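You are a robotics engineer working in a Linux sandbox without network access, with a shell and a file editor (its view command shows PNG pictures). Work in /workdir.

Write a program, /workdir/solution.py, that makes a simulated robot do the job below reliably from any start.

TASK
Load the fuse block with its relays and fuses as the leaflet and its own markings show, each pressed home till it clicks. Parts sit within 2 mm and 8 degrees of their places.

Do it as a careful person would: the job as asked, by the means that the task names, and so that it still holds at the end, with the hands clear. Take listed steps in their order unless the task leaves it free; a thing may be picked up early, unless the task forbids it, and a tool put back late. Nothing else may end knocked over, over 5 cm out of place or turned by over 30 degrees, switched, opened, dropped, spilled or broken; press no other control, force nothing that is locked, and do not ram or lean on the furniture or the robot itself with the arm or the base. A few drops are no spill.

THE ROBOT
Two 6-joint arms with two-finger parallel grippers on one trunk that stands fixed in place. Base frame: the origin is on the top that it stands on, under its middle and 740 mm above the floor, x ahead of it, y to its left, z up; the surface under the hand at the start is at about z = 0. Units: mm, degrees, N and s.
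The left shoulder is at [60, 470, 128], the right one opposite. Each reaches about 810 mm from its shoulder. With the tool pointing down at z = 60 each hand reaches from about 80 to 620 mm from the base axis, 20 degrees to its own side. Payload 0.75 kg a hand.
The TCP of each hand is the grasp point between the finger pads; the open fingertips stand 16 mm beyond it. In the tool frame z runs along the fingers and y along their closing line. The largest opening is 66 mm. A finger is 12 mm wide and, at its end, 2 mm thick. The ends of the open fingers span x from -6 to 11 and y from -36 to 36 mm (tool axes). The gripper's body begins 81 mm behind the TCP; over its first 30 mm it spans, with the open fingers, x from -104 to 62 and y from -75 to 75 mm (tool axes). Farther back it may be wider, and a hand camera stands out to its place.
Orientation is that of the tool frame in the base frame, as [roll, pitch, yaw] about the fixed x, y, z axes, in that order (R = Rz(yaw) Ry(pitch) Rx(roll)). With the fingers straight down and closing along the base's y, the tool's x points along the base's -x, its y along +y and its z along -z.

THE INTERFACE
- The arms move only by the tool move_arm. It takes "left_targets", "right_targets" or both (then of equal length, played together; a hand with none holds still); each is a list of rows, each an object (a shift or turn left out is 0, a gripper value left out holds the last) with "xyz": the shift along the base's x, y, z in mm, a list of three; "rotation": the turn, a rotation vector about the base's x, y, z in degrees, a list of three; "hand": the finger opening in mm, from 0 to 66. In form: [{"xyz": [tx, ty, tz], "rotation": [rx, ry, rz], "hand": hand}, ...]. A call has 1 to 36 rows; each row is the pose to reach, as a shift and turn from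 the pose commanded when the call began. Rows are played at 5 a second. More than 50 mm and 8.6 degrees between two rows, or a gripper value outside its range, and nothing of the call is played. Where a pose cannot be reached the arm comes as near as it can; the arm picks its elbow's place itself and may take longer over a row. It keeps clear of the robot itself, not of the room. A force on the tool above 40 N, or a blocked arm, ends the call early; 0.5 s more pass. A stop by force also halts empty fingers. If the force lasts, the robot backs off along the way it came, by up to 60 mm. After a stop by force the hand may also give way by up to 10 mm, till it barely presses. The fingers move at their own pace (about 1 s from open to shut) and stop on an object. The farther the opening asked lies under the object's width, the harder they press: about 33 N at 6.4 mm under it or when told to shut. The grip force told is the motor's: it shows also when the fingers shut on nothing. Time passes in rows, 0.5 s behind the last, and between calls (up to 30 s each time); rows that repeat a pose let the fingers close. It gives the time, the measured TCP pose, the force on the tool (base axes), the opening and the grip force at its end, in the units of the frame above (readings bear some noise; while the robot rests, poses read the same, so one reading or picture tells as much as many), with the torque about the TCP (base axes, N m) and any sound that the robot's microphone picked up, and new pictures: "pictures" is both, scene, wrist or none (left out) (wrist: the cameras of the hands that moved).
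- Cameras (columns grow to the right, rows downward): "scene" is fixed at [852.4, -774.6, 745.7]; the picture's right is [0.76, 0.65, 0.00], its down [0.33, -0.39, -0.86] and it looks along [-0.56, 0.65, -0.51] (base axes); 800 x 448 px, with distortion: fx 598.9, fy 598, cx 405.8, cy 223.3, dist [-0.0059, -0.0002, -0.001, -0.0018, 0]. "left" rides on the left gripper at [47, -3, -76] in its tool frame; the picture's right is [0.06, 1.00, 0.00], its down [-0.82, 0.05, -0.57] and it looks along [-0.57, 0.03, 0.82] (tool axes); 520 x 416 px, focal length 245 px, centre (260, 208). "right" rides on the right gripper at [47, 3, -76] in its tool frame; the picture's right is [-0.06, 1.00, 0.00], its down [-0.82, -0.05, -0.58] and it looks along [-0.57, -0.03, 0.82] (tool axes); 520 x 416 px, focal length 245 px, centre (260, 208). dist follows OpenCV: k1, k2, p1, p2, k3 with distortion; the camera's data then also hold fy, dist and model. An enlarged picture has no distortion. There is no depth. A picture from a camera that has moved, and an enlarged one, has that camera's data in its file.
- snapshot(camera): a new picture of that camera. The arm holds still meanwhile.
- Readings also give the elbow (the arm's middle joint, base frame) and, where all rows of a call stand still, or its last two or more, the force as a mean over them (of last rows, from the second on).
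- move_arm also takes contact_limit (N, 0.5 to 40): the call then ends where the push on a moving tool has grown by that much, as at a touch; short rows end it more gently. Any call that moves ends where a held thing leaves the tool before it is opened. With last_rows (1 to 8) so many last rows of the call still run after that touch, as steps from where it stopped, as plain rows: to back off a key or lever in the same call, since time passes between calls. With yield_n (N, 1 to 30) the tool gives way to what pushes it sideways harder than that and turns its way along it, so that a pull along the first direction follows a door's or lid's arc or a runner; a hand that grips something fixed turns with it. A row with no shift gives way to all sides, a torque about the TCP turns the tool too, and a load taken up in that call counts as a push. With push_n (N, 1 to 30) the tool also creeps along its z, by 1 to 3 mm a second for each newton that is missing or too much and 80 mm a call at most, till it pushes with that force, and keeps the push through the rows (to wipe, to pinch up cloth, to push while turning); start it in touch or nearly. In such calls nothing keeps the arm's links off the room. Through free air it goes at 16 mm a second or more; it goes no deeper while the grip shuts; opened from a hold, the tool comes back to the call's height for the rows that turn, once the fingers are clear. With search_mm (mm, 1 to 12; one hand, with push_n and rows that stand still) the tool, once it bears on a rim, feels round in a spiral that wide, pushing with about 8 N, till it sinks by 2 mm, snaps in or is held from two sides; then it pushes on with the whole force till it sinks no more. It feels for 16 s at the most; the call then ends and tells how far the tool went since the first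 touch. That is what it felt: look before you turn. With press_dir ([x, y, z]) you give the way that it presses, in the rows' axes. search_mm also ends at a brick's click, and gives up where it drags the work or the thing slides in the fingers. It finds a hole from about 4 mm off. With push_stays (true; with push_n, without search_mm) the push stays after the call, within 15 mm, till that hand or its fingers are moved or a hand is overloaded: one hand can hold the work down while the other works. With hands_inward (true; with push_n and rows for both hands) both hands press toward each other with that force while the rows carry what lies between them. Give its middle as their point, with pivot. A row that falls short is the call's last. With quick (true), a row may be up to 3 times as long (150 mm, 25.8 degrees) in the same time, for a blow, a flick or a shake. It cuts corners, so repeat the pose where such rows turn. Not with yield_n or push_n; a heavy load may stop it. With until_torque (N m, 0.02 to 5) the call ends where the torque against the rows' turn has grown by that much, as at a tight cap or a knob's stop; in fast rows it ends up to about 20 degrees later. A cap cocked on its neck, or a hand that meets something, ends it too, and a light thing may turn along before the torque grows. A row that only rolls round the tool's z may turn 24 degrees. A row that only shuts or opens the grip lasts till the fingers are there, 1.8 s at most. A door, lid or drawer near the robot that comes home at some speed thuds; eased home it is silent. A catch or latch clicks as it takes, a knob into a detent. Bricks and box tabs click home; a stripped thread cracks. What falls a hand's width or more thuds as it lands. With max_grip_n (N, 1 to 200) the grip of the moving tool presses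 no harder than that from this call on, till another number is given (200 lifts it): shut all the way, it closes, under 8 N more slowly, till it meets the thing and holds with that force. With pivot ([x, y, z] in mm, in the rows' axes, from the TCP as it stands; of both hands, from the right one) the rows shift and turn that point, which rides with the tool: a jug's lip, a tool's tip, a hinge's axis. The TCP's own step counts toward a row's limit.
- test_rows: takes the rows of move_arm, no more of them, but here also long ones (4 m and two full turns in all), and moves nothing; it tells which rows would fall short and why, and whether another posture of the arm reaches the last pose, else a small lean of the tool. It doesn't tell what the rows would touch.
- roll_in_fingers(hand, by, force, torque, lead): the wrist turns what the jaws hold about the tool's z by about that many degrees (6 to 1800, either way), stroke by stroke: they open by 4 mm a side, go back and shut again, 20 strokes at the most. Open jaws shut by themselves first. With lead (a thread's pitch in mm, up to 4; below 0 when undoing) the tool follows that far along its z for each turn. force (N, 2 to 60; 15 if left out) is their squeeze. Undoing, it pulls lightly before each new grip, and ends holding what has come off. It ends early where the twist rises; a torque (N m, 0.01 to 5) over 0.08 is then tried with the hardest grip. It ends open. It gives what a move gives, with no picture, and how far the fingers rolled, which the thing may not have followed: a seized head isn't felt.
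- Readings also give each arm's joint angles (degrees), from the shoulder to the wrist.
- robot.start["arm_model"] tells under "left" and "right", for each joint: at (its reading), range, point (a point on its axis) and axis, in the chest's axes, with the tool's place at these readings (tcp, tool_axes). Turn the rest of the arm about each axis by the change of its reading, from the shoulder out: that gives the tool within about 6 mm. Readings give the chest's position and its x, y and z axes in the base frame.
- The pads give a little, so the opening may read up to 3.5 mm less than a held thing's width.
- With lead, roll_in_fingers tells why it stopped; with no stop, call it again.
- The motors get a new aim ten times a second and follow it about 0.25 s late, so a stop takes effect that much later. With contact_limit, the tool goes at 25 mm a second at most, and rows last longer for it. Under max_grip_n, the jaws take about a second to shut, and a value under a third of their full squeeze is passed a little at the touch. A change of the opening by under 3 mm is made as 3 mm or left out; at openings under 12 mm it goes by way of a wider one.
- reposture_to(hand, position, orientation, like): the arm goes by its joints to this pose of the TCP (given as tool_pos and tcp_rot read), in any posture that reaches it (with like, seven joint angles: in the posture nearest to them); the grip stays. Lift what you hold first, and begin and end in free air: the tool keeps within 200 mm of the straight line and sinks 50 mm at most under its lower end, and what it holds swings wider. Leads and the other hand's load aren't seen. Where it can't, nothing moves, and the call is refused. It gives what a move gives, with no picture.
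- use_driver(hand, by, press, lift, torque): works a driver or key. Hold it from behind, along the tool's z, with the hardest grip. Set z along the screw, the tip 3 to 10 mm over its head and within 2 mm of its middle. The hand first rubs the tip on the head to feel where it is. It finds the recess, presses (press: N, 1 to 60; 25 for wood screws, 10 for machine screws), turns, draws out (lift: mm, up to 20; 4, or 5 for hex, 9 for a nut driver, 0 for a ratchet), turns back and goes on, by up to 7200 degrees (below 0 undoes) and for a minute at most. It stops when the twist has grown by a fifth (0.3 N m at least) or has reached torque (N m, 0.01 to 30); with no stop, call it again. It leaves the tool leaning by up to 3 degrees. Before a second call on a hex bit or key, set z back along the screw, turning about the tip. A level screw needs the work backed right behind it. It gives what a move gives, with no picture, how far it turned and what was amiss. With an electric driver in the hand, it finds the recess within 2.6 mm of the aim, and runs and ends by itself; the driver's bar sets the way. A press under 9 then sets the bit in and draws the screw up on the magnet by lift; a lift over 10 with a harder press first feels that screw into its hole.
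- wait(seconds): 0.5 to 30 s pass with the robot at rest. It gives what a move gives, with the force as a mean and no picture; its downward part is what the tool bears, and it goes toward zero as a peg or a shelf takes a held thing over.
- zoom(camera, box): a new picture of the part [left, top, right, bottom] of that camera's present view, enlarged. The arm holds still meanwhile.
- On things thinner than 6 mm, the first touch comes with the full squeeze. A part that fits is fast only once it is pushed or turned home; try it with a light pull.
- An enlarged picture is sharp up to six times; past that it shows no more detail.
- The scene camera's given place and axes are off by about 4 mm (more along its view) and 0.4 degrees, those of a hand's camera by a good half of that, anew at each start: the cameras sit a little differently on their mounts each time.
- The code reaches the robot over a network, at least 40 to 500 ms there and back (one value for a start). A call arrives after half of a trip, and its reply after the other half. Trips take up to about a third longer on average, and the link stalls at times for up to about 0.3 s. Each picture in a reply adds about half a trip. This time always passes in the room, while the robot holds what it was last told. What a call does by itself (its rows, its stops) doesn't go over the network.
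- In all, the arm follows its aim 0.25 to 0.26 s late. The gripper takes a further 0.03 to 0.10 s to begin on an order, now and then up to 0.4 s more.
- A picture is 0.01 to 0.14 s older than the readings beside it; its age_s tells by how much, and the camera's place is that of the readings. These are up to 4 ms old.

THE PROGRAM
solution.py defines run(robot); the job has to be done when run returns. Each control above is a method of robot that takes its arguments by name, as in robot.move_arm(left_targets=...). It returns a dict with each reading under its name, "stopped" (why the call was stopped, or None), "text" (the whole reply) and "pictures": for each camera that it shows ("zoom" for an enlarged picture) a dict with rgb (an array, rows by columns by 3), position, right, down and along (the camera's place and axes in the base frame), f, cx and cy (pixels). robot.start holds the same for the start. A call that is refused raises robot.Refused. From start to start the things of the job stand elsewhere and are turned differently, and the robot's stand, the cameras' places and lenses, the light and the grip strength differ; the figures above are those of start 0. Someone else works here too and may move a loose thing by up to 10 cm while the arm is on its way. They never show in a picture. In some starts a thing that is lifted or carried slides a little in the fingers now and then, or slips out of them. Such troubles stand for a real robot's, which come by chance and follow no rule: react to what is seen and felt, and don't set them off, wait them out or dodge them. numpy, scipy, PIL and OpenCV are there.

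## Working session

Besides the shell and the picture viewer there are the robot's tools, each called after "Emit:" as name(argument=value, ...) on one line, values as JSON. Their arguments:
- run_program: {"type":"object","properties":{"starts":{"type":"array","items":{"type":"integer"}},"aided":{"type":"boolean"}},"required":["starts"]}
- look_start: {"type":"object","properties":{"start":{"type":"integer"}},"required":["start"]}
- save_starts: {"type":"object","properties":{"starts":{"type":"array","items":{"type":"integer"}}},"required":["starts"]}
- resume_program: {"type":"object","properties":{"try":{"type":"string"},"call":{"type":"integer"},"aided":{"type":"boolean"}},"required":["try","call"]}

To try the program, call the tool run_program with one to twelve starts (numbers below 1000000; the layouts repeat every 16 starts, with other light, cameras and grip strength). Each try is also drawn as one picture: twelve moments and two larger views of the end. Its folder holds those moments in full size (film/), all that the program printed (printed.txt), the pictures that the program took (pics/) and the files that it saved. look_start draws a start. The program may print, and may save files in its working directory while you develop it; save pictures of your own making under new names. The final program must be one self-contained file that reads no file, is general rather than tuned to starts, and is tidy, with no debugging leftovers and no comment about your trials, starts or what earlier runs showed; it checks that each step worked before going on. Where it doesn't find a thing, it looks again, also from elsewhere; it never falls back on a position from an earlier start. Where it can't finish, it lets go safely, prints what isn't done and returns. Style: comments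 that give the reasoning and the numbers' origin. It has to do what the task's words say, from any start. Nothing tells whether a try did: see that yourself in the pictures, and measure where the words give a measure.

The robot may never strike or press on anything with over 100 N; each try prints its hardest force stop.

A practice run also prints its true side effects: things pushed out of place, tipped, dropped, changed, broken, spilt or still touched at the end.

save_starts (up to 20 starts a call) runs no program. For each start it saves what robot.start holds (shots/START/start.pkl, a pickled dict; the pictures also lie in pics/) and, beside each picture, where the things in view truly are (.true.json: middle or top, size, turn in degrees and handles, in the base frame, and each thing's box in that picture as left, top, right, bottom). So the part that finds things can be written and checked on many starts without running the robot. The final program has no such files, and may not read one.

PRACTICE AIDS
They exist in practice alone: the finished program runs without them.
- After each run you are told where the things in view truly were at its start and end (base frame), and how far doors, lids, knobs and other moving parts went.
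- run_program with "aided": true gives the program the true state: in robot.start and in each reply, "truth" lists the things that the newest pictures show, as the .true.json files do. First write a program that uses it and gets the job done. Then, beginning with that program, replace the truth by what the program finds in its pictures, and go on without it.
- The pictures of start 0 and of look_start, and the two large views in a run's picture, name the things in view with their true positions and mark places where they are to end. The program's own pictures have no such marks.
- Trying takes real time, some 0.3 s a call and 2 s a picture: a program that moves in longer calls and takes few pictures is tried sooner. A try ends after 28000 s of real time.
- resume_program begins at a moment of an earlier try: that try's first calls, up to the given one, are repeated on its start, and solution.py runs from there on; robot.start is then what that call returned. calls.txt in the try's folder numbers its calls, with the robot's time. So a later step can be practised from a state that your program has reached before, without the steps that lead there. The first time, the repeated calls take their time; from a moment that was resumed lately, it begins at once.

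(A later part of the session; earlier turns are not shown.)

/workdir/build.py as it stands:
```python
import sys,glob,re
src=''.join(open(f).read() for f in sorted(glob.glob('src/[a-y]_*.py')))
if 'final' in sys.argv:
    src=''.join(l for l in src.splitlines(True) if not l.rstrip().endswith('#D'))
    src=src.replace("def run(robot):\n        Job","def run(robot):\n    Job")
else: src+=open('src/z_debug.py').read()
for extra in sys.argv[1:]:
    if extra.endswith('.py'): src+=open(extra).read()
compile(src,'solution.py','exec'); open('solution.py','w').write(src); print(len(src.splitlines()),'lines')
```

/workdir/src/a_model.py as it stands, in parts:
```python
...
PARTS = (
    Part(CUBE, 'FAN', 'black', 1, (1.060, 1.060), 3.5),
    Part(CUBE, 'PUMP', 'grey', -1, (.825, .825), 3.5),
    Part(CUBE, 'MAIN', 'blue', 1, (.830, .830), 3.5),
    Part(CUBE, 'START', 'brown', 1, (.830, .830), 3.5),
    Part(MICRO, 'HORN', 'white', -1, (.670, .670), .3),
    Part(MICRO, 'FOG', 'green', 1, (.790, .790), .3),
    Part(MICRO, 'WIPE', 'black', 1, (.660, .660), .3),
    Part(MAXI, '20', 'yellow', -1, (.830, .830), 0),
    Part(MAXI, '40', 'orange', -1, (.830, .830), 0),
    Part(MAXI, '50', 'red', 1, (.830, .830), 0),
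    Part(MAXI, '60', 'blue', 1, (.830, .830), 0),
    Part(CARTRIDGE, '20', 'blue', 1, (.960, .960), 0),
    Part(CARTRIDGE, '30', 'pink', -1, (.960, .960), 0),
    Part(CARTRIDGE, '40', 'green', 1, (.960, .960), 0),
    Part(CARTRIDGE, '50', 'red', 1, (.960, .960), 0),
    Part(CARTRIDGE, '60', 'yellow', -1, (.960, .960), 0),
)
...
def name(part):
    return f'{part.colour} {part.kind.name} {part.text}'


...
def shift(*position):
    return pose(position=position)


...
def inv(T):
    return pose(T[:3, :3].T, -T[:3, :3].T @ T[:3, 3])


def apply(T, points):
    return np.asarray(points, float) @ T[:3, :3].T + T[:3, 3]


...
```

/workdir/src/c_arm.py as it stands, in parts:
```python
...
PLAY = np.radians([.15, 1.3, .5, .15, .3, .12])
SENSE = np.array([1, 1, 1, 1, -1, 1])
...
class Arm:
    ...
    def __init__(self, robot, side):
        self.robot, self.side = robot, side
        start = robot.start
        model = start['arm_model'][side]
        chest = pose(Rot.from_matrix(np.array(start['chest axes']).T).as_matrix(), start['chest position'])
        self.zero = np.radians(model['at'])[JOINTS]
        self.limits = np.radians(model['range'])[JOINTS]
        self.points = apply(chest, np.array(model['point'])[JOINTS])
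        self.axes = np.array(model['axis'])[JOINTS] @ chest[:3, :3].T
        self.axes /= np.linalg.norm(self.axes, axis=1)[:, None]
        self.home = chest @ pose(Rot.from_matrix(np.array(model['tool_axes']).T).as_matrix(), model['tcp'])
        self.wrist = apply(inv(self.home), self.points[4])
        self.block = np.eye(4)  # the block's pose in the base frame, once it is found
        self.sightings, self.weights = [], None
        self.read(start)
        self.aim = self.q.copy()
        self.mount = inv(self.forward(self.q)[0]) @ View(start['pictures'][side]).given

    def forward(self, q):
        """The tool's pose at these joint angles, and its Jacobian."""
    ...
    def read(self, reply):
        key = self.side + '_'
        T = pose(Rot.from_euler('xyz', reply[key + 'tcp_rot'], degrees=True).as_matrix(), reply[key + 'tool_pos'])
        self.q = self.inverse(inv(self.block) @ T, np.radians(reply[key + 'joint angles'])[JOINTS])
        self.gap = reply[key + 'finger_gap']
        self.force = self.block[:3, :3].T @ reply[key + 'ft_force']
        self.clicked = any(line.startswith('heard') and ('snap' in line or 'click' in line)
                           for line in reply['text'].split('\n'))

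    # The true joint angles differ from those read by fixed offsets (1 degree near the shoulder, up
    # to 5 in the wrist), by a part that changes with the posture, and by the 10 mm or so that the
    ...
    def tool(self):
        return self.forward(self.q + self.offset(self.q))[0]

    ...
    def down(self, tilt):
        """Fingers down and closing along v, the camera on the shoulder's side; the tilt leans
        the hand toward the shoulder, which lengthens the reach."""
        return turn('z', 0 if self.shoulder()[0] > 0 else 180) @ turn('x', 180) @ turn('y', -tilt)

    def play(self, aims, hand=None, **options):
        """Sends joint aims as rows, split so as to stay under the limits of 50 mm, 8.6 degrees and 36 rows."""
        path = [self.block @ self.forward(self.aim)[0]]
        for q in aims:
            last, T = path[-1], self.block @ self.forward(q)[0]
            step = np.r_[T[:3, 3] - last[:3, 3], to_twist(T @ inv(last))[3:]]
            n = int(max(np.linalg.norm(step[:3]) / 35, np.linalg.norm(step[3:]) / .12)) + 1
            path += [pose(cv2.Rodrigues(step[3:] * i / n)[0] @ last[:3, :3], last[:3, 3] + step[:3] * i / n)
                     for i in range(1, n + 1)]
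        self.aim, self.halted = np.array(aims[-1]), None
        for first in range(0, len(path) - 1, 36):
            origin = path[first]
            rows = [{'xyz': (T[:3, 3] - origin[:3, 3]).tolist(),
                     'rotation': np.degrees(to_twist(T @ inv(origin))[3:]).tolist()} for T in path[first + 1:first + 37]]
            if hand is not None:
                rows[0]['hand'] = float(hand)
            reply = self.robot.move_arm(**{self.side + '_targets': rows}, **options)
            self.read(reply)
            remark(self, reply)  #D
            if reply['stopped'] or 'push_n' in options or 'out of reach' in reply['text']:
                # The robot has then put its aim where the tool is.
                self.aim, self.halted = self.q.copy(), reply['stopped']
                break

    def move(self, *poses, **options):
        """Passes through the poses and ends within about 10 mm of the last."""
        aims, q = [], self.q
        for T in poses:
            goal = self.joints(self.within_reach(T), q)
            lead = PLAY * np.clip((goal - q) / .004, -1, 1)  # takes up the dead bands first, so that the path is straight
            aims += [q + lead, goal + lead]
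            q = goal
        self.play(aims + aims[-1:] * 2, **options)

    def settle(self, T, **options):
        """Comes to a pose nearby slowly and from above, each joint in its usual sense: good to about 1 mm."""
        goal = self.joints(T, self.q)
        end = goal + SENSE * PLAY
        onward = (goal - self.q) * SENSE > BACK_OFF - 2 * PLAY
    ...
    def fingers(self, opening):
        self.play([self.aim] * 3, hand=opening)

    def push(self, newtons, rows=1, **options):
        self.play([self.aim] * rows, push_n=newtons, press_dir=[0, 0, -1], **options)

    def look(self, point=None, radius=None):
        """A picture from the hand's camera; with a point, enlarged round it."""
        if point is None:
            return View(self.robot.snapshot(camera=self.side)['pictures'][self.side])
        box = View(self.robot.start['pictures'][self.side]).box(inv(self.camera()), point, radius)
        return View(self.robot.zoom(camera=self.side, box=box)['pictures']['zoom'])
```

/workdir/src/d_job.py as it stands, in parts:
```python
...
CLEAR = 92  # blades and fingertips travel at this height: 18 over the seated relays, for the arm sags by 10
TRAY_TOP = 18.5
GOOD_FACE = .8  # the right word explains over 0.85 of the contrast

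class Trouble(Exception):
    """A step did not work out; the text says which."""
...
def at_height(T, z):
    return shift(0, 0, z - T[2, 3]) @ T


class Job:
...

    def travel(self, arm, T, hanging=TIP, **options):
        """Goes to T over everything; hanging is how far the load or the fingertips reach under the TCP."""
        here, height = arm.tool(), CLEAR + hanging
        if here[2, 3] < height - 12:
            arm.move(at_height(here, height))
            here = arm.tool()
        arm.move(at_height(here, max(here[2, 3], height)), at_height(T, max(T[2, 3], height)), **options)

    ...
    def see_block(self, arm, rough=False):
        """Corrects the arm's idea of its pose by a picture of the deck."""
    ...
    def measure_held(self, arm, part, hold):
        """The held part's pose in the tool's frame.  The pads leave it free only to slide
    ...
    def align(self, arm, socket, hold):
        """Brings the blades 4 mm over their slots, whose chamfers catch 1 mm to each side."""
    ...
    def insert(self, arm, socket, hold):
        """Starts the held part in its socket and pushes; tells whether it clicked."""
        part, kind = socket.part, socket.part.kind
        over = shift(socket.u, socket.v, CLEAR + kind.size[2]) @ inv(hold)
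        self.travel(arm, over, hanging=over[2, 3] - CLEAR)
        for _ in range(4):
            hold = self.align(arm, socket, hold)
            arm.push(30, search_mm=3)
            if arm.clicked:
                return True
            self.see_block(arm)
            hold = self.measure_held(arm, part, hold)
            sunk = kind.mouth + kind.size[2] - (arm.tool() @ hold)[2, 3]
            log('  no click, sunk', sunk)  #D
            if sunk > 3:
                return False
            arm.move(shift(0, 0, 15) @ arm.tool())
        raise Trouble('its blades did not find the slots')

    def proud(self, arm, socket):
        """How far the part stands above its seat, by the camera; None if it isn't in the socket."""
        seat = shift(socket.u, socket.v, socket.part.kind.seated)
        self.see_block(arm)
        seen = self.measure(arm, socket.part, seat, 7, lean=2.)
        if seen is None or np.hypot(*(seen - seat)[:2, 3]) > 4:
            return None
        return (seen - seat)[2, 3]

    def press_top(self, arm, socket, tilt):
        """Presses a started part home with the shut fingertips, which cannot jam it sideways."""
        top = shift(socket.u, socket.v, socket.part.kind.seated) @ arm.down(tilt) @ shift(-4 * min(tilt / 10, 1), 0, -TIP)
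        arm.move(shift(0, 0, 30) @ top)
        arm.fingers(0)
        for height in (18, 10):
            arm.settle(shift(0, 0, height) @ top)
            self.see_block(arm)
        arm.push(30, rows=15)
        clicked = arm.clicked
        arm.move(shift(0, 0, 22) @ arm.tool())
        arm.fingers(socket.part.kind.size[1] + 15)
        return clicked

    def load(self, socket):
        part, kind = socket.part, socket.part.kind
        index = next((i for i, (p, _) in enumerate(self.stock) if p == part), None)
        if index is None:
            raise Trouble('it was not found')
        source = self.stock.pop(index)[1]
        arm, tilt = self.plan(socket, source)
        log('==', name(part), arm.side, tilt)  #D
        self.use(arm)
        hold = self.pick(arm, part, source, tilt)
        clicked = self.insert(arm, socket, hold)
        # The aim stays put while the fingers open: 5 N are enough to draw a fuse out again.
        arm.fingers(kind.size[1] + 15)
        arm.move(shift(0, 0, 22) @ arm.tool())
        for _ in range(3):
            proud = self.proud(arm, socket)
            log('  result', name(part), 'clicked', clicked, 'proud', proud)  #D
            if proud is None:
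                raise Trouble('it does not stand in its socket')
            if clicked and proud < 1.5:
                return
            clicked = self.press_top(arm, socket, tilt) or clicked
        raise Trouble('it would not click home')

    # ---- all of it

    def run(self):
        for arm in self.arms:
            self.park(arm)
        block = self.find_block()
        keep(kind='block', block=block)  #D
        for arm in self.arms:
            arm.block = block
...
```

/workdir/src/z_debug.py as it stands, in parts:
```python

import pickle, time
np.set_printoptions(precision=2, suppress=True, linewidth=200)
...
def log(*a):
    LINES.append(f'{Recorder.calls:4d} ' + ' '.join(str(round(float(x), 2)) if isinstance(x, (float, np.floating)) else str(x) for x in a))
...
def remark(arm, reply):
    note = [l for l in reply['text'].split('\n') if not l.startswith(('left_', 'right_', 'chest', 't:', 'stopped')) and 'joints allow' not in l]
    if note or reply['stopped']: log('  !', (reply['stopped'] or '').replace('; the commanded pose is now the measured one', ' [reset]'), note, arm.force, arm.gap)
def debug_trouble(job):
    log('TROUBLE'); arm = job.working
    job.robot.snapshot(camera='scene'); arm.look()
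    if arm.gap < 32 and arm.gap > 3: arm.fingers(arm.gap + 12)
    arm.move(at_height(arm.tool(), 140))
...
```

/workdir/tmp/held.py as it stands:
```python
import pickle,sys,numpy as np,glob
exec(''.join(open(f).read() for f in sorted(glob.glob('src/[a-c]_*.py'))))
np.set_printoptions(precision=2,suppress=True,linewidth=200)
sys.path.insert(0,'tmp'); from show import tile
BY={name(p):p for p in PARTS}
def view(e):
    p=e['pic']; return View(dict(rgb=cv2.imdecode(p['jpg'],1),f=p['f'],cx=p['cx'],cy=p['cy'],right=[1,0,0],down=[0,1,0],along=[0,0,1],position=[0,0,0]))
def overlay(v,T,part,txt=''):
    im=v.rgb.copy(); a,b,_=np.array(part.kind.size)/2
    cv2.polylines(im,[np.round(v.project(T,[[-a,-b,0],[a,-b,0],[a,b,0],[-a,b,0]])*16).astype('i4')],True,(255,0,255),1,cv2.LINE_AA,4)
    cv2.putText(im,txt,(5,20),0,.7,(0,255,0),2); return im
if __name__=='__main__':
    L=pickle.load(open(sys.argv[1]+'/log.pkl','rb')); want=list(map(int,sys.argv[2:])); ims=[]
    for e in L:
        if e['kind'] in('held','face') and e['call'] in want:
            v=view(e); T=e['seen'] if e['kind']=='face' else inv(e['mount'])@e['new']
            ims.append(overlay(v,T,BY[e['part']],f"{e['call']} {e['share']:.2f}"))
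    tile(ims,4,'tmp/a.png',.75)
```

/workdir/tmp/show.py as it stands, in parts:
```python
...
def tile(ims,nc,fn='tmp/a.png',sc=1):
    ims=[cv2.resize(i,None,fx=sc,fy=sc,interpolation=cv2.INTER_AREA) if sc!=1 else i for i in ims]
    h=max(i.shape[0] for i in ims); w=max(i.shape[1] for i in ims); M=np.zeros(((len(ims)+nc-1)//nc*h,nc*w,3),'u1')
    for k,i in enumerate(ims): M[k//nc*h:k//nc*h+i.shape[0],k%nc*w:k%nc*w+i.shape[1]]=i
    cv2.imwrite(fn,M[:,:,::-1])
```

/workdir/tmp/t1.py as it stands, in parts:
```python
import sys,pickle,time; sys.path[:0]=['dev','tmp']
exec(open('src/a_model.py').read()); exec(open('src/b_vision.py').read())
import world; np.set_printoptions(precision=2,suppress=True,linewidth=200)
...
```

```bash
cd /workdir && python - <<'E'
import re
s=open('src/a_model.py').read()
for key,sc in {"CUBE, 'FAN'":(1.061,1.070),"CUBE, 'MAIN'":(.831,.837),"CUBE, 'START'":(.825,.835),"MICRO, 'HORN'":(.666,.649),"MICRO, 'FOG'":(.792,.786),"MICRO, 'WIPE'":(.665,.667),"MAXI, '20'":(.826,.825),"MAXI, '40'":(.827,.821),"MAXI, '50'":(.838,.831),"MAXI, '60'":(.840,.819),"CARTRIDGE, '20'":(.972,.967),"CARTRIDGE, '30'":(.961,.960),"CARTRIDGE, '40'":(.973,.967),"CARTRIDGE, '50'":(.973,.964),"CARTRIDGE, '60'":(.978,.955)}.items():
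    f=lambda x:('%.3f'%x).lstrip('0')
    s,n=re.subn(r"(Part\("+re.escape(key)+r".*?)\([\d.]+, [\d.]+\)",lambda m:m.group(1)+f"({f(sc[0])}, {f(sc[1])})",s); assert n==1
open('src/a_model.py','w').write(s)

s=open('src/c_arm.py').read()
s=s.replace("""        self.clicked = any(line.startswith('heard') and ('snap' in line or 'click' in line)
                           for line in reply['text'].split('\\n'))
""","""        self.clicked |= any(line.startswith('heard') and ('snap' in line or 'click' in line)
                            for line in reply['text'].split('\\n'))
""")
s=s.replace("""        self.sightings, self.weights = [], None
""","""        self.sightings, self.weights = [], None
        self.clicked = False  # whether a click was heard since this was last cleared
""")
s=s.replace("""            if reply['stopped'] or 'push_n' in options or 'out of reach' in reply['text']:""","""            if reply['stopped'] or 'out of reach' in reply['text']:""")
s=s.replace("""        self.play(aims + aims[-1:] * 2, **options)
""","""        self.play(aims + aims[-1:] * 2, **options)
        miss = np.linalg.norm((self.forward(self.q)[0] - self.forward(q)[0])[:3, 3])
        if miss > 12: log('  move miss', (self.forward(self.q)[0] - self.forward(q)[0])[:3, 3], np.degrees(self.aim - self.q), np.degrees(lead))  #D
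        if miss > 16 and not self.halted:
            self.aim = self.q + lead  # friction cannot explain so much: the aim was not where it was taken to be
""")
a=s.index("    def push(self"); b=s.index("    def look(self")
s=s[:a]+'''    def seek(self):
        """Goes down, feels for the hole within 3 mm and pushes in."""
        self.play([self.aim], push_n=20, search_mm=3, press_dir=[0, 0, -1])

    def press(self, newtons, rows=10):
        """Pushes straight down.  Without yielding, the soft joints add a third as much sideways, which jams the blades."""
        self.play([self.aim] * rows, push_n=newtons, yield_n=1, press_dir=[0, 0, -1])

    def relax(self):
        """Ends a push, which leaves the aim up to 35 mm under the tool."""
        self.press(1, rows=8)
        if not self.halted:
            self.aim = self.q + SENSE * PLAY

'''+s[b:]
open('src/c_arm.py','w').write(s)

s=open('src/d_job.py').read()
s=s.replace("""        here, height = arm.tool(), CLEAR + hanging
        if here[2, 3] < height - 12:
            arm.move(at_height(here, height))
            here = arm.tool()
        arm.move(""","""        height = CLEAR + hanging
        self.rise(arm, height)
        here = arm.tool()
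        arm.move(""")
s=s.replace("""    def travel(self""","""    def rise(self, arm, height):
        for _ in range(4):
            if arm.tool()[2, 3] > height - 10:
                return
            arm.move(at_height(arm.tool(), height))
        raise Trouble(f'the {arm.side} hand is caught')

    def travel(self""")
a=s.index("        for _ in range(4):\n            hold = self.align"); b=s.index("    def proud")
s=s[:a]+'''        arm.clicked = False
        for _ in range(4):
            hold = self.align(arm, socket, hold)
            arm.seek()
            arm.relax()
            if arm.clicked:
                return
            self.see_block(arm)
            hold = self.measure_held(arm, part, hold)
            tips = apply(arm.tool() @ hold, (0, 0, -kind.size[2])) - (socket.u, socket.v, kind.mouth)
            log('  no click, tips', tips)  #D
            if tips[2] < -2.5 and np.hypot(*tips[:2]) < 3:
                return self.press_home(arm)
            arm.move(shift(0, 0, 15) @ arm.tool())
        raise Trouble('its blades did not find the slots')

    def press_home(self, arm):
        for newtons in (22, 27, 30, 30):  # a fit takes up to 25 N
            if not arm.clicked and not (newtons > 22 and arm.halted):
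                arm.press(newtons)
                log('  press', newtons, arm.force, arm.tool()[:3, 3])  #D
        arm.relax()

'''+s[b:]
s=s.replace("""        arm.push(30, rows=15)
        clicked = arm.clicked
        arm.move(shift(0, 0, 22) @ arm.tool())
        arm.fingers(socket.part.kind.size[1] + 15)
        return clicked
""","""        arm.press(8)
        self.press_home(arm)
        arm.move(shift(0, 0, 22) @ arm.tool())
        arm.fingers(socket.part.kind.size[1] + 15)
""")
a=s.index("        clicked = self.insert(arm"); b=s.index("    # ---- all of it")
s=s[:a]+'''        self.insert(arm, socket, hold)
        # The aim stays put while the fingers open: 5 N are enough to draw a fuse out again.
        arm.fingers(kind.size[1] + 15)
        arm.move(shift(0, 0, 22) @ arm.tool())
        for presses_left in (3, 2, 1, 0):
            proud = self.proud(arm, socket)
            log('  result', name(part), 'clicked', arm.clicked, 'proud', proud)  #D
            if proud is None:
                raise Trouble('it does not stand in its socket')
            if arm.clicked and proud < 1.5:
                return
            if presses_left:
                arm.clicked = False
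                self.press_top(arm, socket, tilt)
        raise Trouble('it would not click home')

'''+s[b:]
s=s.replace("GOOD_FACE = .8 ","GOOD_FACE = .75 ")
open('src/d_job.py','w').write(s)

s=open('src/z_debug.py').read()
s=s.replace("'t:', 'stopped'))","'t:', 'stopped', 'stops so far'))")
s=s.replace("log('TROUBLE'); arm = job.working","log('TROUBLE', sys.exc_info()[1]); arm = job.working").replace("import pickle, time","import pickle, time, sys")
open('src/z_debug.py','w').write(s)
E
python build.py
```

```text
928 lines
```

Emit:
run_program(starts=[0,2,5,7,8,10])

```text
start 0: the program ran to its end; ended at 1115 s after 593 calls; force stops 0; side effects: none; picture: runs/013_start0/film.png
truly, at the start (base frame, mm): black cube relay middle [127.0, -294.0, 22.0], turned 89.0 degrees; grey cube relay middle [77.0, -292.0, 22.0], turned 89.0 degrees; blue cube relay middle [128.0, -240.0, 22.0], turned 89.0 degrees; brown cube relay middle [78.0, -238.0, 22.0], turned 89.0 degrees; white micro relay middle [178.0, -241.0, 22.0], turned 89.0 degrees; green micro relay middle [227.0, -296.0, 22.0], turned 89.0 degrees; black micro relay middle [177.0, -295.0, 22.0], turned 89.0 degrees; red maxi fuse middle [124.0, 207.0, 20.0], turned 89.0 degrees; orange maxi fuse middle [84.0, 208.0, 20.0], turned 89.0 degrees; yellow maxi fuse middle [125.0, 261.0, 20.0], turned 89.0 degrees; blue maxi fuse middle [85.0, 262.0, 20.0], turned 89.0 degrees; pink cartridge fuse middle [204.0, 205.0, 24.0], turned 89.0 degrees; green cartridge fuse middle [164.0, 206.0, 24.0], turned 89.0 degrees; blue cartridge fuse middle [244.0, 204.0, 24.0], turned 89.0 degrees; red cartridge fuse middle [165.0, 260.0, 24.0], turned 89.0 degrees; yellow cartridge fuse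 middle [245.0, 258.0, 24.0], turned 89.0 degrees
truly, at the end (base frame, mm): black cube relay middle [102.0, -109.0, 55.0], turned 88.0 degrees; grey cube relay middle [104.0, -47.0, 55.0], turned 88.0 degrees; blue cube relay middle [105.0, 15.0, 55.0], turned 89.0 degrees; brown cube relay middle [-20.0, -253.0, 14.0], turned 39.0 degrees; white micro relay middle [153.0, -113.0, 55.0], turned 89.0 degrees; green micro relay middle [154.0, -65.0, 55.0], turned 88.0 degrees; black micro relay middle [156.0, -17.0, 55.0], turned 88.0 degrees; red maxi fuse middle [157.0, 33.0, 53.0], turned 89.0 degrees; orange maxi fuse middle [158.0, 81.0, 53.0], turned 89.0 degrees; yellow maxi fuse middle [206.0, 80.0, 53.0], turned 89.0 degrees; blue maxi fuse middle [205.0, 31.0, 53.0], turned 89.0 degrees; pink cartridge fuse middle [201.0, -123.0, 48.0], turned 89.0 degrees; green cartridge fuse middle [202.0, -98.0, 48.0], turned 88.0 degrees; blue cartridge fuse middle [202.0, -74.0, 48.0], turned 88.0 degrees; red cartridge fuse middle [203.0, -50.0, 48.0], turned 89.0 degrees; yellow cartridge fuse middle [203.0, -26.0, 48.0], turned 88.0 degrees
brown cube relay START: it slipped out of the fingers
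pink cartridge fuse 30: its blades did not find the slots

start 2: the program ran to its end; ended at 964 s after 483 calls; force stops 0; side effects: none; picture: runs/013_start2/film.png
truly, at the start (base frame, mm): black cube relay middle [202.0, 227.0, 22.0], turned -89.0 degrees; grey cube relay middle [252.0, 228.0, 22.0], turned -89.0 degrees; blue cube relay middle [203.0, 173.0, 22.0], turned -89.0 degrees; brown cube relay middle [253.0, 174.0, 22.0], turned -89.0 degrees; white micro relay middle [153.0, 172.0, 22.0], turned -89.0 degrees; green micro relay middle [102.0, 226.0, 22.0], turned -89.0 degrees; black micro relay middle [152.0, 226.0, 22.0], turned -89.0 degrees; red maxi fuse middle [224.0, -273.0, 20.0], turned -89.0 degrees; orange maxi fuse middle [264.0, -272.0, 20.0], turned -89.0 degrees; yellow maxi fuse middle [225.0, -327.0, 20.0], turned -89.0 degrees; blue maxi fuse middle [265.0, -326.0, 20.0], turned -89.0 degrees; pink cartridge fuse middle [144.0, -274.0, 24.0], turned -89.0 degrees; green cartridge fuse middle [184.0, -273.0, 24.0], turned -89.0 degrees; blue cartridge fuse middle [104.0, -274.0, 24.0], turned -89.0 degrees; red cartridge fuse middle [185.0, -327.0, 24.0], turned -89.0 degrees; yellow cartridge fuse middle [105.0, -328.0, 24.0], turned -89.0 degrees
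truly, at the end (base frame, mm): black cube relay middle [234.0, 43.0, 55.0], turned -89.0 degrees; grey cube relay middle [235.0, -18.0, 55.0], turned -89.0 degrees; blue cube relay middle [235.0, -81.0, 55.0], turned -89.0 degrees; brown cube relay middle [236.0, -143.0, 55.0], turned -89.0 degrees; white micro relay middle [183.0, 46.0, 55.0], turned -90.0 degrees; green micro relay middle [183.0, -2.0, 55.0], turned -89.0 degrees; black micro relay middle [184.0, -50.0, 55.0], turned -89.0 degrees; red maxi fuse middle [185.0, -100.0, 53.0], turned -89.0 degrees; orange maxi fuse middle [185.0, -148.0, 53.0], turned -89.0 degrees; yellow maxi fuse middle [137.0, -149.0, 53.0], turned -89.0 degrees; blue maxi fuse middle [137.0, -101.0, 53.0], turned -89.0 degrees; pink cartridge fuse middle [136.0, -67.0, 48.0], turned -89.0 degrees; green cartridge fuse middle [135.0, 29.0, 48.0], turned -90.0 degrees; blue cartridge fuse middle [135.0, 5.0, 48.0], turned -90.0 degrees; red cartridge fuse middle [135.0, -19.0, 48.0], turned -89.0 degrees; yellow cartridge fuse middle [136.0, -43.0, 49.0], turned -89.0 degrees

start 5: the program ran to its end; ended at 841 s after 466 calls; force stops 1, the hardest at 42 N; side effects: none; picture: runs/013_start5/film.png
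truly, at the start (base frame, mm): black cube relay middle [379.0, 118.0, 22.0], turned -97.0 degrees; grey cube relay middle [428.0, 112.0, 22.0], turned -97.0 degrees; blue cube relay middle [372.0, 64.0, 22.0], turned -97.0 degrees; brown cube relay middle [422.0, 58.0, 22.0], turned -97.0 degrees; white micro relay middle [323.0, 70.0, 22.0], turned -97.0 degrees; green micro relay middle [279.0, 129.0, 22.0], turned -97.0 degrees; black micro relay middle [329.0, 124.0, 22.0], turned -97.0 degrees; red maxi fuse middle [336.0, -380.0, 20.0], turned -97.0 degrees; orange maxi fuse middle [375.0, -385.0, 20.0], turned -97.0 degrees; yellow maxi fuse middle [329.0, -434.0, 20.0], turned -97.0 degrees; blue maxi fuse middle [369.0, -439.0, 20.0], turned -97.0 degrees; pink cartridge fuse middle [256.0, -371.0, 24.0], turned -97.0 degrees; green cartridge fuse middle [296.0, -376.0, 24.0], turned -97.0 degrees; blue cartridge fuse middle [216.0, -367.0, 24.0], turned -97.0 degrees; red cartridge fuse middle [290.0, -429.0, 24.0], turned -97.0 degrees; yellow cartridge fuse middle [210.0, -420.0, 24.0], turned -97.0 degrees
truly, at the end (base frame, mm): black cube relay middle [386.0, -69.0, 56.0], turned -97.0 degrees; grey cube relay middle [379.0, -130.0, 55.0], turned -96.0 degrees; blue cube relay middle [372.0, 64.0, 22.0], turned -97.0 degrees; brown cube relay middle [298.0, -327.0, 16.0], turned 59.0 degrees; white micro relay middle [336.0, -59.0, 55.0], turned -97.0 degrees; green micro relay middle [330.0, -107.0, 55.0], turned -97.0 degrees; black micro relay middle [324.0, -155.0, 55.0], turned -97.0 degrees; red maxi fuse middle [319.0, -204.0, 53.0], turned -97.0 degrees; orange maxi fuse middle [375.0, -385.0, 20.0], turned -97.0 degrees; yellow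 maxi fuse middle [266.0, -247.0, 53.0], turned -97.0 degrees; blue maxi fuse middle [271.0, -199.0, 53.0], turned -97.0 degrees; pink cartridge fuse middle [289.0, -46.0, 48.0], turned -97.0 degrees; green cartridge fuse middle [296.0, -375.0, 24.0], turned -97.0 degrees; blue cartridge fuse middle [283.0, -94.0, 48.0], turned -97.0 degrees; red cartridge fuse middle [281.0, -117.0, 48.0], turned -97.0 degrees; yellow cartridge fuse middle [278.0, -141.0, 48.0], turned -97.0 degrees
blue cube relay MAIN: it is not where it was seen
brown cube relay START: its top no longer shows between the fingers
orange maxi fuse 40: it is not where it was seen
green cartridge fuse 40: the fingers did not close on it

start 7: the program ran to its end; ended at 1024 s after 593 calls; force stops 2, the hardest at 48 N; side effects: none; picture: runs/013_start7/film.png
truly, at the start (base frame, mm): black cube relay middle [365.0, 158.0, 22.0], turned -92.0 degrees; grey cube relay middle [415.0, 156.0, 22.0], turned -92.0 degrees; blue cube relay middle [363.0, 104.0, 22.0], turned -92.0 degrees; brown cube relay middle [413.0, 102.0, 22.0], turned -92.0 degrees; white micro relay middle [313.0, 105.0, 22.0], turned -92.0 degrees; green micro relay middle [265.0, 160.0, 22.0], turned -92.0 degrees; black micro relay middle [315.0, 159.0, 22.0], turned -92.0 degrees; red maxi fuse middle [366.0, -343.0, 20.0], turned -92.0 degrees; orange maxi fuse middle [406.0, -344.0, 20.0], turned -92.0 degrees; yellow maxi fuse middle [364.0, -397.0, 20.0], turned -92.0 degrees; blue maxi fuse middle [404.0, -398.0, 20.0], turned -92.0 degrees; pink cartridge fuse middle [286.0, -340.0, 24.0], turned -92.0 degrees; green cartridge fuse middle [326.0, -341.0, 24.0], turned -92.0 degrees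; blue cartridge fuse middle [246.0, -339.0, 24.0], turned -92.0 degrees; red cartridge fuse middle [324.0, -395.0, 24.0], turned -92.0 degrees; yellow cartridge fuse middle [244.0, -393.0, 24.0], turned -92.0 degrees
truly, at the end (base frame, mm): black cube relay middle [389.0, -28.0, 56.0], turned -92.0 degrees; grey cube relay middle [414.0, 154.0, 23.0], turned -91.0 degrees; blue cube relay middle [363.0, 106.0, 23.0], turned -92.0 degrees; brown cube relay middle [383.0, -213.0, 55.0], turned -92.0 degrees; white micro relay middle [338.0, -23.0, 55.0], turned -92.0 degrees; green micro relay middle [336.0, -71.0, 55.0], turned -92.0 degrees; black micro relay middle [313.0, 160.0, 22.0], turned -93.0 degrees; red maxi fuse middle [333.0, -168.0, 53.0], turned -92.0 degrees; orange maxi fuse middle [332.0, -221.0, 62.0], turned 60.0 degrees; yellow maxi fuse middle [215.0, -222.0, 5.0], turned 30.0 degrees; blue maxi fuse middle [286.0, -167.0, 53.0], turned -92.0 degrees; pink cartridge fuse middle [290.0, -14.0, 48.0], turned -92.0 degrees; green cartridge fuse middle [289.0, -38.0, 48.0], turned -91.0 degrees; blue cartridge fuse middle [288.0, -61.0, 48.0], turned -92.0 degrees; red cartridge fuse middle [288.0, -86.0, 48.0], turned -91.0 degrees; yellow cartridge fuse middle [287.0, -109.0, 48.0], turned -92.0 degrees
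grey cube relay PUMP: it is not where it was seen
blue cube relay MAIN: it is not where it was seen
black micro relay WIPE: it is not where it was seen
orange maxi fuse 40: its blades did not find the slots
yellow maxi fuse 20: its blades did not find the slots

start 8: the program ran to its end; ended at 1206 s after 569 calls; force stops 2, the hardest at 45 N; side effects: none; picture: runs/013_start8/film.png
truly, at the start (base frame, mm): black cube relay middle [175.0, 245.0, 22.0], turned -84.0 degrees; grey cube relay middle [225.0, 250.0, 22.0], turned -84.0 degrees; blue cube relay middle [180.0, 191.0, 22.0], turned -84.0 degrees; brown cube relay middle [230.0, 196.0, 22.0], turned -84.0 degrees; white micro relay middle [130.0, 186.0, 22.0], turned -84.0 degrees; green micro relay middle [75.0, 235.0, 22.0], turned -84.0 degrees; black micro relay middle [125.0, 240.0, 22.0], turned -84.0 degrees; red maxi fuse middle [239.0, -251.0, 20.0], turned -84.0 degrees; orange maxi fuse middle [279.0, -247.0, 20.0], turned -84.0 degrees; yellow maxi fuse middle [244.0, -305.0, 20.0], turned -84.0 degrees; blue maxi fuse middle [284.0, -301.0, 20.0], turned -84.0 degrees; pink cartridge fuse middle [159.0, -259.0, 24.0], turned -84.0 degrees; green cartridge fuse middle [199.0, -255.0, 24.0], turned -84.0 degrees; blue cartridge fuse middle [119.0, -263.0, 24.0], turned -84.0 degrees; red cartridge fuse middle [204.0, -309.0, 24.0], turned -84.0 degrees; yellow cartridge fuse middle [125.0, -317.0, 24.0], turned -84.0 degrees
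truly, at the end (base frame, mm): black cube relay middle [222.0, 65.0, 55.0], turned -84.0 degrees; grey cube relay middle [228.0, 3.0, 55.0], turned -84.0 degrees; blue cube relay middle [234.0, -58.0, 55.0], turned -84.0 degrees; brown cube relay middle [240.0, -120.0, 55.0], turned -84.0 degrees; white micro relay middle [171.0, 63.0, 55.0], turned -84.0 degrees; green micro relay middle [175.0, 16.0, 55.0], turned -84.0 degrees; black micro relay middle [180.0, -32.0, 55.0], turned -84.0 degrees; red maxi fuse middle [185.0, -82.0, 53.0], turned -84.0 degrees; orange maxi fuse middle [190.0, -131.0, 53.0], turned -84.0 degrees; yellow maxi fuse middle [142.0, -135.0, 53.0], turned -84.0 degrees; blue maxi fuse middle [137.0, -87.0, 53.0], turned -84.0 degrees; pink cartridge fuse middle [122.0, 66.0, 48.0], turned -84.0 degrees; green cartridge fuse middle [194.0, -256.0, 25.0], turned -84.0 degrees; blue cartridge fuse middle [127.0, 18.0, 48.0], turned -85.0 degrees; red cartridge fuse middle [129.0, -6.0, 48.0], turned -85.0 degrees; yellow cartridge fuse middle [132.0, -29.0, 48.0], turned -85.0 degrees
brown cube relay START: it would not click home
green cartridge fuse 40: it is not where it was seen

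start 10: the program ran to its end; ended at 1087 s after 556 calls; force stops 1, the hardest at 44 N; side effects: none; picture: runs/013_start10/film.png
truly, at the start (base frame, mm): black cube relay middle [174.0, 207.0, 22.0], turned -84.0 degrees; grey cube relay middle [224.0, 213.0, 22.0], turned -84.0 degrees; blue cube relay middle [180.0, 154.0, 22.0], turned -84.0 degrees; brown cube relay middle [230.0, 159.0, 22.0], turned -84.0 degrees; white micro relay middle [130.0, 148.0, 22.0], turned -84.0 degrees; green micro relay middle [75.0, 197.0, 22.0], turned -84.0 degrees; black micro relay middle [125.0, 202.0, 22.0], turned -84.0 degrees; red maxi fuse middle [242.0, -288.0, 20.0], turned -84.0 degrees; orange maxi fuse middle [281.0, -284.0, 20.0], turned -84.0 degrees; yellow maxi fuse middle [247.0, -342.0, 20.0], turned -84.0 degrees; blue maxi fuse middle [287.0, -338.0, 20.0], turned -84.0 degrees; pink cartridge fuse middle [162.0, -297.0, 24.0], turned -84.0 degrees; green cartridge fuse middle [202.0, -293.0, 24.0], turned -84.0 degrees; blue cartridge fuse middle [122.0, -301.0, 24.0], turned -84.0 degrees; red cartridge fuse middle [207.0, -346.0, 24.0], turned -84.0 degrees; yellow cartridge fuse middle [128.0, -355.0, 24.0], turned -84.0 degrees
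truly, at the end (base frame, mm): black cube relay middle [223.0, 27.0, 55.0], turned -84.0 degrees; grey cube relay middle [229.0, -35.0, 55.0], turned -84.0 degrees; blue cube relay middle [236.0, -97.0, 55.0], turned -84.0 degrees; brown cube relay middle [242.0, -158.0, 55.0], turned -84.0 degrees; white micro relay middle [171.0, 25.0, 55.0], turned -84.0 degrees; green micro relay middle [176.0, -23.0, 56.0], turned -84.0 degrees; black micro relay middle [181.0, -70.0, 55.0], turned -84.0 degrees; red maxi fuse middle [187.0, -120.0, 53.0], turned -84.0 degrees; orange maxi fuse middle [192.0, -168.0, 53.0], turned -84.0 degrees; yellow maxi fuse middle [144.0, -173.0, 53.0], turned -84.0 degrees; blue maxi fuse middle [139.0, -125.0, 53.0], turned -84.0 degrees; pink cartridge fuse middle [135.0, -91.0, 48.0], turned -84.0 degrees; green cartridge fuse middle [125.0, 4.0, 48.0], turned -83.0 degrees; blue cartridge fuse middle [128.0, -20.0, 48.0], turned -84.0 degrees; red cartridge fuse middle [130.0, -44.0, 48.0], turned -84.0 degrees; yellow cartridge fuse middle [128.0, -355.0, 24.0], turned -84.0 degrees
brown cube relay START: it would not click home
yellow cartridge fuse 60: the fingers did not close on it
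```

```bash
cd /workdir && cat > tmp/tr.py <<'E'
import sys,re
# prints the log sections that hold a trouble, a force stop or a pattern
pat=re.compile(sys.argv[1]); tail=int(sys.argv[2])
for run in sys.argv[3:]:
    secs=re.split(r'\n(?= *\d+ == )',open(run+'/log.txt').read())
    for s in secs[1:]:
        if pat.search(s):
            L=s.strip('\n').split('\n'); L=[l.replace('stopped in row ','r').replace('it sank and bears again, or is held from two sides','sank').replace('tool went since the first touch','').replace('the force on the tool passed its limit at','FORCE').replace(' (the readings are from after the stop)','').replace(' hand)',')') for l in L]
            L=[re.sub(r' +',' ',l) for l in L]
            print('#####',run[5:],L[0]); print('\n'.join(l[:150] for l in L[1:][-tail:]))
E
python tmp/tr.py TROUBLE 14 runs/013_start0 runs/013_start5 runs/013_start7
```

```text
##### 013_start0  19 == brown cube relay START right 0
 22 part 0.97 [-223.96 69.23 40.54] [-0.48 -0.26 -0.42]
 22 grip miss [-3.1 0.76 38.92]
 24 part 0.97 [-223.87 69.2 40.29] [-0.58 -0.61 -0.36]
 24 grip miss [ 0.69 -0.41 24.22]
 26 part 0.96 [-224.3 69.31 40.63] [-0.47 -0.48 -0.35]
 26 grip miss [-0.49 1.99 -0.47]
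 28 part 0.97 [-224.47 69.3 40.32] [-0.47 -0.34 -0.33]
 28 grip miss [-0.7 -0.48 0.55]
 32 ! r8 (right): the held thing left the tool [reset] [] [-1.22 0.87 -0.6 ] 0.0
 32 move miss [-166.52 8.15 -1.11] [0. 0. 0. 0. 0. 0.] [-0.15 1.3 -0.5 0.15 0.3 -0.12]
 32 TROUBLE it slipped out of the fingers
##### 013_start0  476 == pink cartridge fuse 30 left 0
 578 deck 19 [ 0.46 0.09 -0.02] [-0. -0. -0.06]
 579 held 0.92 [-0.04 0.01 0.11] [-0.01 0.15 -0.04] 
 579 hover [-25.99 -11.18 23.68] [-6.95 26.48 -4.63]
 580 ! ['left hand out of reach, approached as far as the arm can: row 4 (row 4: the arm is stretched; short by 10.0 mm and 1.0 degrees)'] [ 0.5 -0.09
 581 no deck 0
 582 held 0.92 [-0.03 0.02 0.07] [-0.01 0.52 0.05] 
 582 hover [-31.24 -13.99 93.15] [-8.8 34.51 -4.57]
 584 ! r1 (left): sank [reset] ['the left : [8.7, 0.5, -8.5]'] [-6.17 -1.43 7.4 ] 10.8
 586 deck 16 [-0.17 -0.17 -0.32] [-0.01 0.02 -0. ]
 587 held 0.92 [ 0.1 0.04 -0.23] [ 0.01 -0.9 -0.08] 
 587 no click, tips [ -5.8 -15.61 -3.18]
 588 move miss [-3.27 -2.04 14.11] [ 0.07 -0.48 1.04 0.11 -0.33 0.09] [ 0. -1.3 -0.5 -0.11 0.3 -0.12]
 588 TROUBLE its blades did not find the slots
 592 move miss [-6.4 -3.47 16.26] [ 0.15 -3.22 6.61 0.37 -2.99 0.84] [-0.01 -1.3 -0.5 -0.15 0.3 -0.12]
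##### 013_start5  86 == blue cube relay MAIN right 14
 87 move miss [-2.6 2.77 14.23] [ 0.53 -1.39 3.35 0.1 -2.15 -0.45] [-0.15 -1.3 0.5 0.15 -0.3 -0.12]
 88 move miss [ -0.06 2.15 -18.14] [ 0.61 -3.15 5.02 -0.73 -3.03 0.6 ] [ 0.15 1.3 -0.5 0.15 -0.3 0.12]
 89 ! ['right hand out of reach, approached as far as the arm can: row 4 (row 4: the arm is stretched; short by 23.0 mm and 2.0 degrees)'] [ 0.98 -0.5
 90 part 0.13 [-228.42 15.51 45.75] [ 0.06 1.24 -6.67]
 90 TROUBLE it is not where it was seen
 93 move miss [ 0.38 0.6 30.62] [-0. 1.24 1.66 0.36 -1.29 -0.17] [ 0.07 -1.3 0.5 -0.1 -0.3 -0.12]
##### 013_start5  93 == brown cube relay START right 22
 96 part 0.97 [-221.48 70.47 39.98] [ 0.4 0.18 -0.56]
 96 grip miss [ 5.14 4.15 25.48]
 98 part 0.96 [-221.37 70.47 39.69] [ 0.51 0.16 -0.62]
 98 grip miss [-1.02 1.72 29.01]
 100 part 0.97 [-221.19 70.38 39.31] [ 0.57 0.41 -0.62]
 100 grip miss [ 0.65 -0.14 0.08]
 103 ! ['right hand out of reach, approached as far as the arm can: row 4 (row 4: the arm is stretched; short by 6.0 mm and 0.0 degrees)'] [ 3.66 -1.1
 106 deck 6 [-0.82 -2.95 -0.93] [-0.21 0.39 0.6 ]
 107 held 0.31 [-3.09 1.84 -0.22] [ 0.09 25.3 -0.1 ] SLID
 107 TROUBLE its top no longer shows between the fingers
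##### 013_start5  249 == orange maxi fuse 40 right 0
 250 move miss [-1.54 -2.66 17.94] [ 0.43 1.4 1.04 -1.73 -1.1 1.41] [-0.15 -1.3 0.5 0.15 0.3 -0.12]
 252 part 0.73 [222. 75.77 38.27] [-0.23 -0.01 2.74]
 252 TROUBLE it is not where it was seen
##### 013_start5  348 == green cartridge fuse 40 right 0
 349 move miss [-3.81 3.02 14. ] [ 0.23 -0.79 1.33 -0.17 -0.84 0.49] [ 0. -1.3 -0.5 -0.01 0.3 0.02]
 350 move miss [-4.75 3.4 23.93] [ 0.66 1.11 3.22 -2.18 -2.98 2.01] [-0.15 -1.3 0.5 -0.15 -0.3 -0.12]
 352 part 0.95 [221.78 -4.57 38.72] [-0.04 -0.06 0.07]
 352 grip miss [ 0.36 2.17 31.24]
 354 part 0.95 [221.85 -4.76 38.76] [ 0.2 0.14 -0.02]
 354 grip miss [ 0.18 0.46 24.48]
 356 part 0.94 [222.64 -4.75 38.91] [ 0.24 -0.05 -0.12]
 356 grip miss [-0.13 -1.61 -0.8 ]
 358 part 0.89 [221.17 -4.57 37.01] [-0.82 1.75 0.52]
 358 grip miss [-0.91 7.39 12.52]
 359 ! r8 (right): FORCE 42 N [reset] [] [-0.44 -1.36 9.4 ] 27.0
 360 part 0.88 [220.45 -3.92 36.94] [-0.5 1.84 1.67]
 360 grip miss [-1.05 7.42 12.67]
 361 TROUBLE the fingers did not close on it
##### 013_start7  19 == grey cube relay PUMP left 30
 22 part 0.94 [-275.56 68.33 39.27] [-0.34 -0.88 0.34]
 22 grip miss [-6.65 -2.81 36.22]
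 24 part 0.93 [-275.63 68.54 39.84] [-0.33 -0.84 0.38]
 24 grip miss [-0.28 -0.68 23.72]
 26 part 0.19 [-276.25 70.39 43.15] [ 0.26 -1.47 5.97]
 26 TROUBLE it is not where it was seen
##### 013_start7  71 == blue cube relay MAIN right 26
 73 move miss [ 0.32 3.05 -17.38] [ 0.79 -0.88 0.48 -1.22 -0.7 0.82] [ 0.15 1.3 -0.5 0.15 -0.3 0.12]
 75 part 0.94 [-223.38 23.89 39.88] [ 0.25 0.47 -0.42]
 75 grip miss [ 2.03 -5.3 35.65]
 77 part 0.94 [-223.7 23.71 39.81] [ 0.27 0.48 -0.51]
 77 grip miss [-0.39 -0.62 25.46]
 79 part 0.94 [-224.12 23.7 39.65] [ 0.23 0.68 -0.57]
 79 grip miss [ 2.54 0.66 -1.6 ]
 81 part 0.16 [-230.3 32.87 35.71] [-0.27 1.85 1.57]
 81 TROUBLE it is not where it was seen
 84 move miss [-4.33 6.03 21.77] [ 0.13 -3.01 6.46 0.59 -2.82 -1.13] [ 0. -1.3 -0.5 -0.15 0.3 0.12]
##### 013_start7  114 == black micro relay WIPE left 28
 115 move miss [ 1.67 0.64 15.11] [ 1.14 -0.81 2.63 -0.88 -1.41 0.35] [-0.15 -1.3 0.5 0.15 0.3 -0.12]
 116 move miss [ -3.22 -1.44 -21.1 ] [ 0.48 -1.27 -0.27 -0.41 0.2 0.81] [ 0.15 1.3 0.5 0.15 -0.3 0.12]
 118 part 0.96 [-274.87 -31.52 40. ] [-0.38 -0.6 0.17]
 118 grip miss [-0.34 6.43 42.56]
 120 part 0.96 [-274.3 -31.57 39.79] [-0.46 -0.65 0.09]
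 120 grip miss [-0.38 -0.49 23.11]
 122 part 0.46 [-274.1 -31.79 42.34] [ 1.66 -1.83 0.92]
 122 TROUBLE it is not where it was seen
 126 move miss [ -5.27 -3.03 -13.36] [-0.1 -2.1 -1.55 1.11 0.42 0.58] [-0. -1.3 -0.5 -0.15 0.3 0.12]
##### 013_start7  260 == orange maxi fuse 40 right 0
 317 deck 7 [-0.2 0.32 -0.07] [-0.11 0.04 -0.03]
 318 held 0.8 [ 0.2 -0.04 0.29] [ 0.03 0.15 -0.02] 
 318 hover [ 1.81 4.55 16.04] [1.89 0.73 0.48]
 320 deck 7 [0.47 0.01 0.24] [-0.01 0.07 0.03]
 321 held 0.8 [-0.12 -0.02 -0.15] [ 0. 0.15 -0.01] 
 321 hover [-1.21 1.65 6.43] [ 0.59 1. -0.03]
 323 deck 7 [-0.02 -0.03 -0.21] [-0.06 0.03 0. ]
 324 held 0.77 [ 0.36 -0.03 0.46] [-0.01 -0.44 0.01] 
 324 hover [0.33 0.6 4.14] [ 0.04 -0.42 0.12]
 325 ! r1 (right): sank [reset] ['the right : [-0.3, -4.3, -8.4]'] [ 0.32 -0.89 6.3 ] 7.8
 327 deck 6 [0.13 0.04 0.01] [ 0.14 -0.26 -0.09]
 328 held 0.8 [0.53 0.03 0.85] [ 0.03 -1.73 -0.05] 
 328 no click, tips [ 5.62 0.2 -3.34]
 329 TROUBLE its blades did not find the slots
##### 013_start7  333 == yellow maxi fuse 20 right 0
 400 held 0.88 [0.33 0. 0.41] [-0.03 -0.88 0.12] 
 400 hover [ 1.04 -1.23 4.26] [-0.09 -0.62 0.22]
 402 deck 7 [-0.36 0.13 0.01] [-0.03 -0.03 0. ]
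 403 held 0.87 [-0.1 -0.02 -0.12] [ 0.03 -0.04 -0.1 ] 
 403 hover [0.12 1.6 4.49] [ 0.3 -0.19 -0.31]
 405 deck 7 [ 0.32 -0.35 -0.18] [ 0.02 -0.03 0. ]
 406 held 0.87 [ 0.23 -0.01 0.3 ] [-0.02 -0.18 0.08] 
 406 hover [-0.09 0.12 4.7 ] [-0.02 -0.4 0.11]
 407 ! r1 (right): sank [reset] ['the right : [-0.1, -4.5, -8.9]'] [ 1.01 -0.37 8.7 ] 7.8
 409 deck 8 [-0.15 0.35 0.13] [0.02 0.03 0.07]
 410 held 0.88 [-0.25 0.07 -0.03] [-0.03 -1.47 -0.12] 
 410 no click, tips [ 4.68 0.14 -4.38]
 411 TROUBLE its blades did not find the slots
 415 move miss [-3.14 2.74 11.29] [ 0.03 -0.12 0.22 -0.21 0.58 0.25] [ 0.04 -1.3 -0.5 -0.15 0.3 0.12]
```

```bash
cd /workdir && cat > tmp/held2.py <<'E'
exec(open('tmp/held.py').read().split("if __name__")[0])
ims=[]
for spec in sys.argv[1:]:
    run,calls=spec.split(':'); want=list(map(int,calls.split(',')))
    L=pickle.load(open('runs/'+run+'/log.pkl','rb'))
    for e in L:
        if e['kind'] in('held','face') and e['call'] in want:
            v=view(e); T=e['seen'] if e['kind']=='face' else inv(e['mount'])@e['new']
            v.rgb=(255*(v.rgb/255.)**.7).astype('u1')
            ims.append(overlay(v,T,BY[e['part']],f"{run} {e['call']} {e['share']:.2f}"))
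tile(ims,4,'tmp/a.png',.7)
E
python tmp/held2.py 013_start5:100,107,252,358 013_start7:24,26,81,122,324,328,406,410
```

```text
(no output)
```

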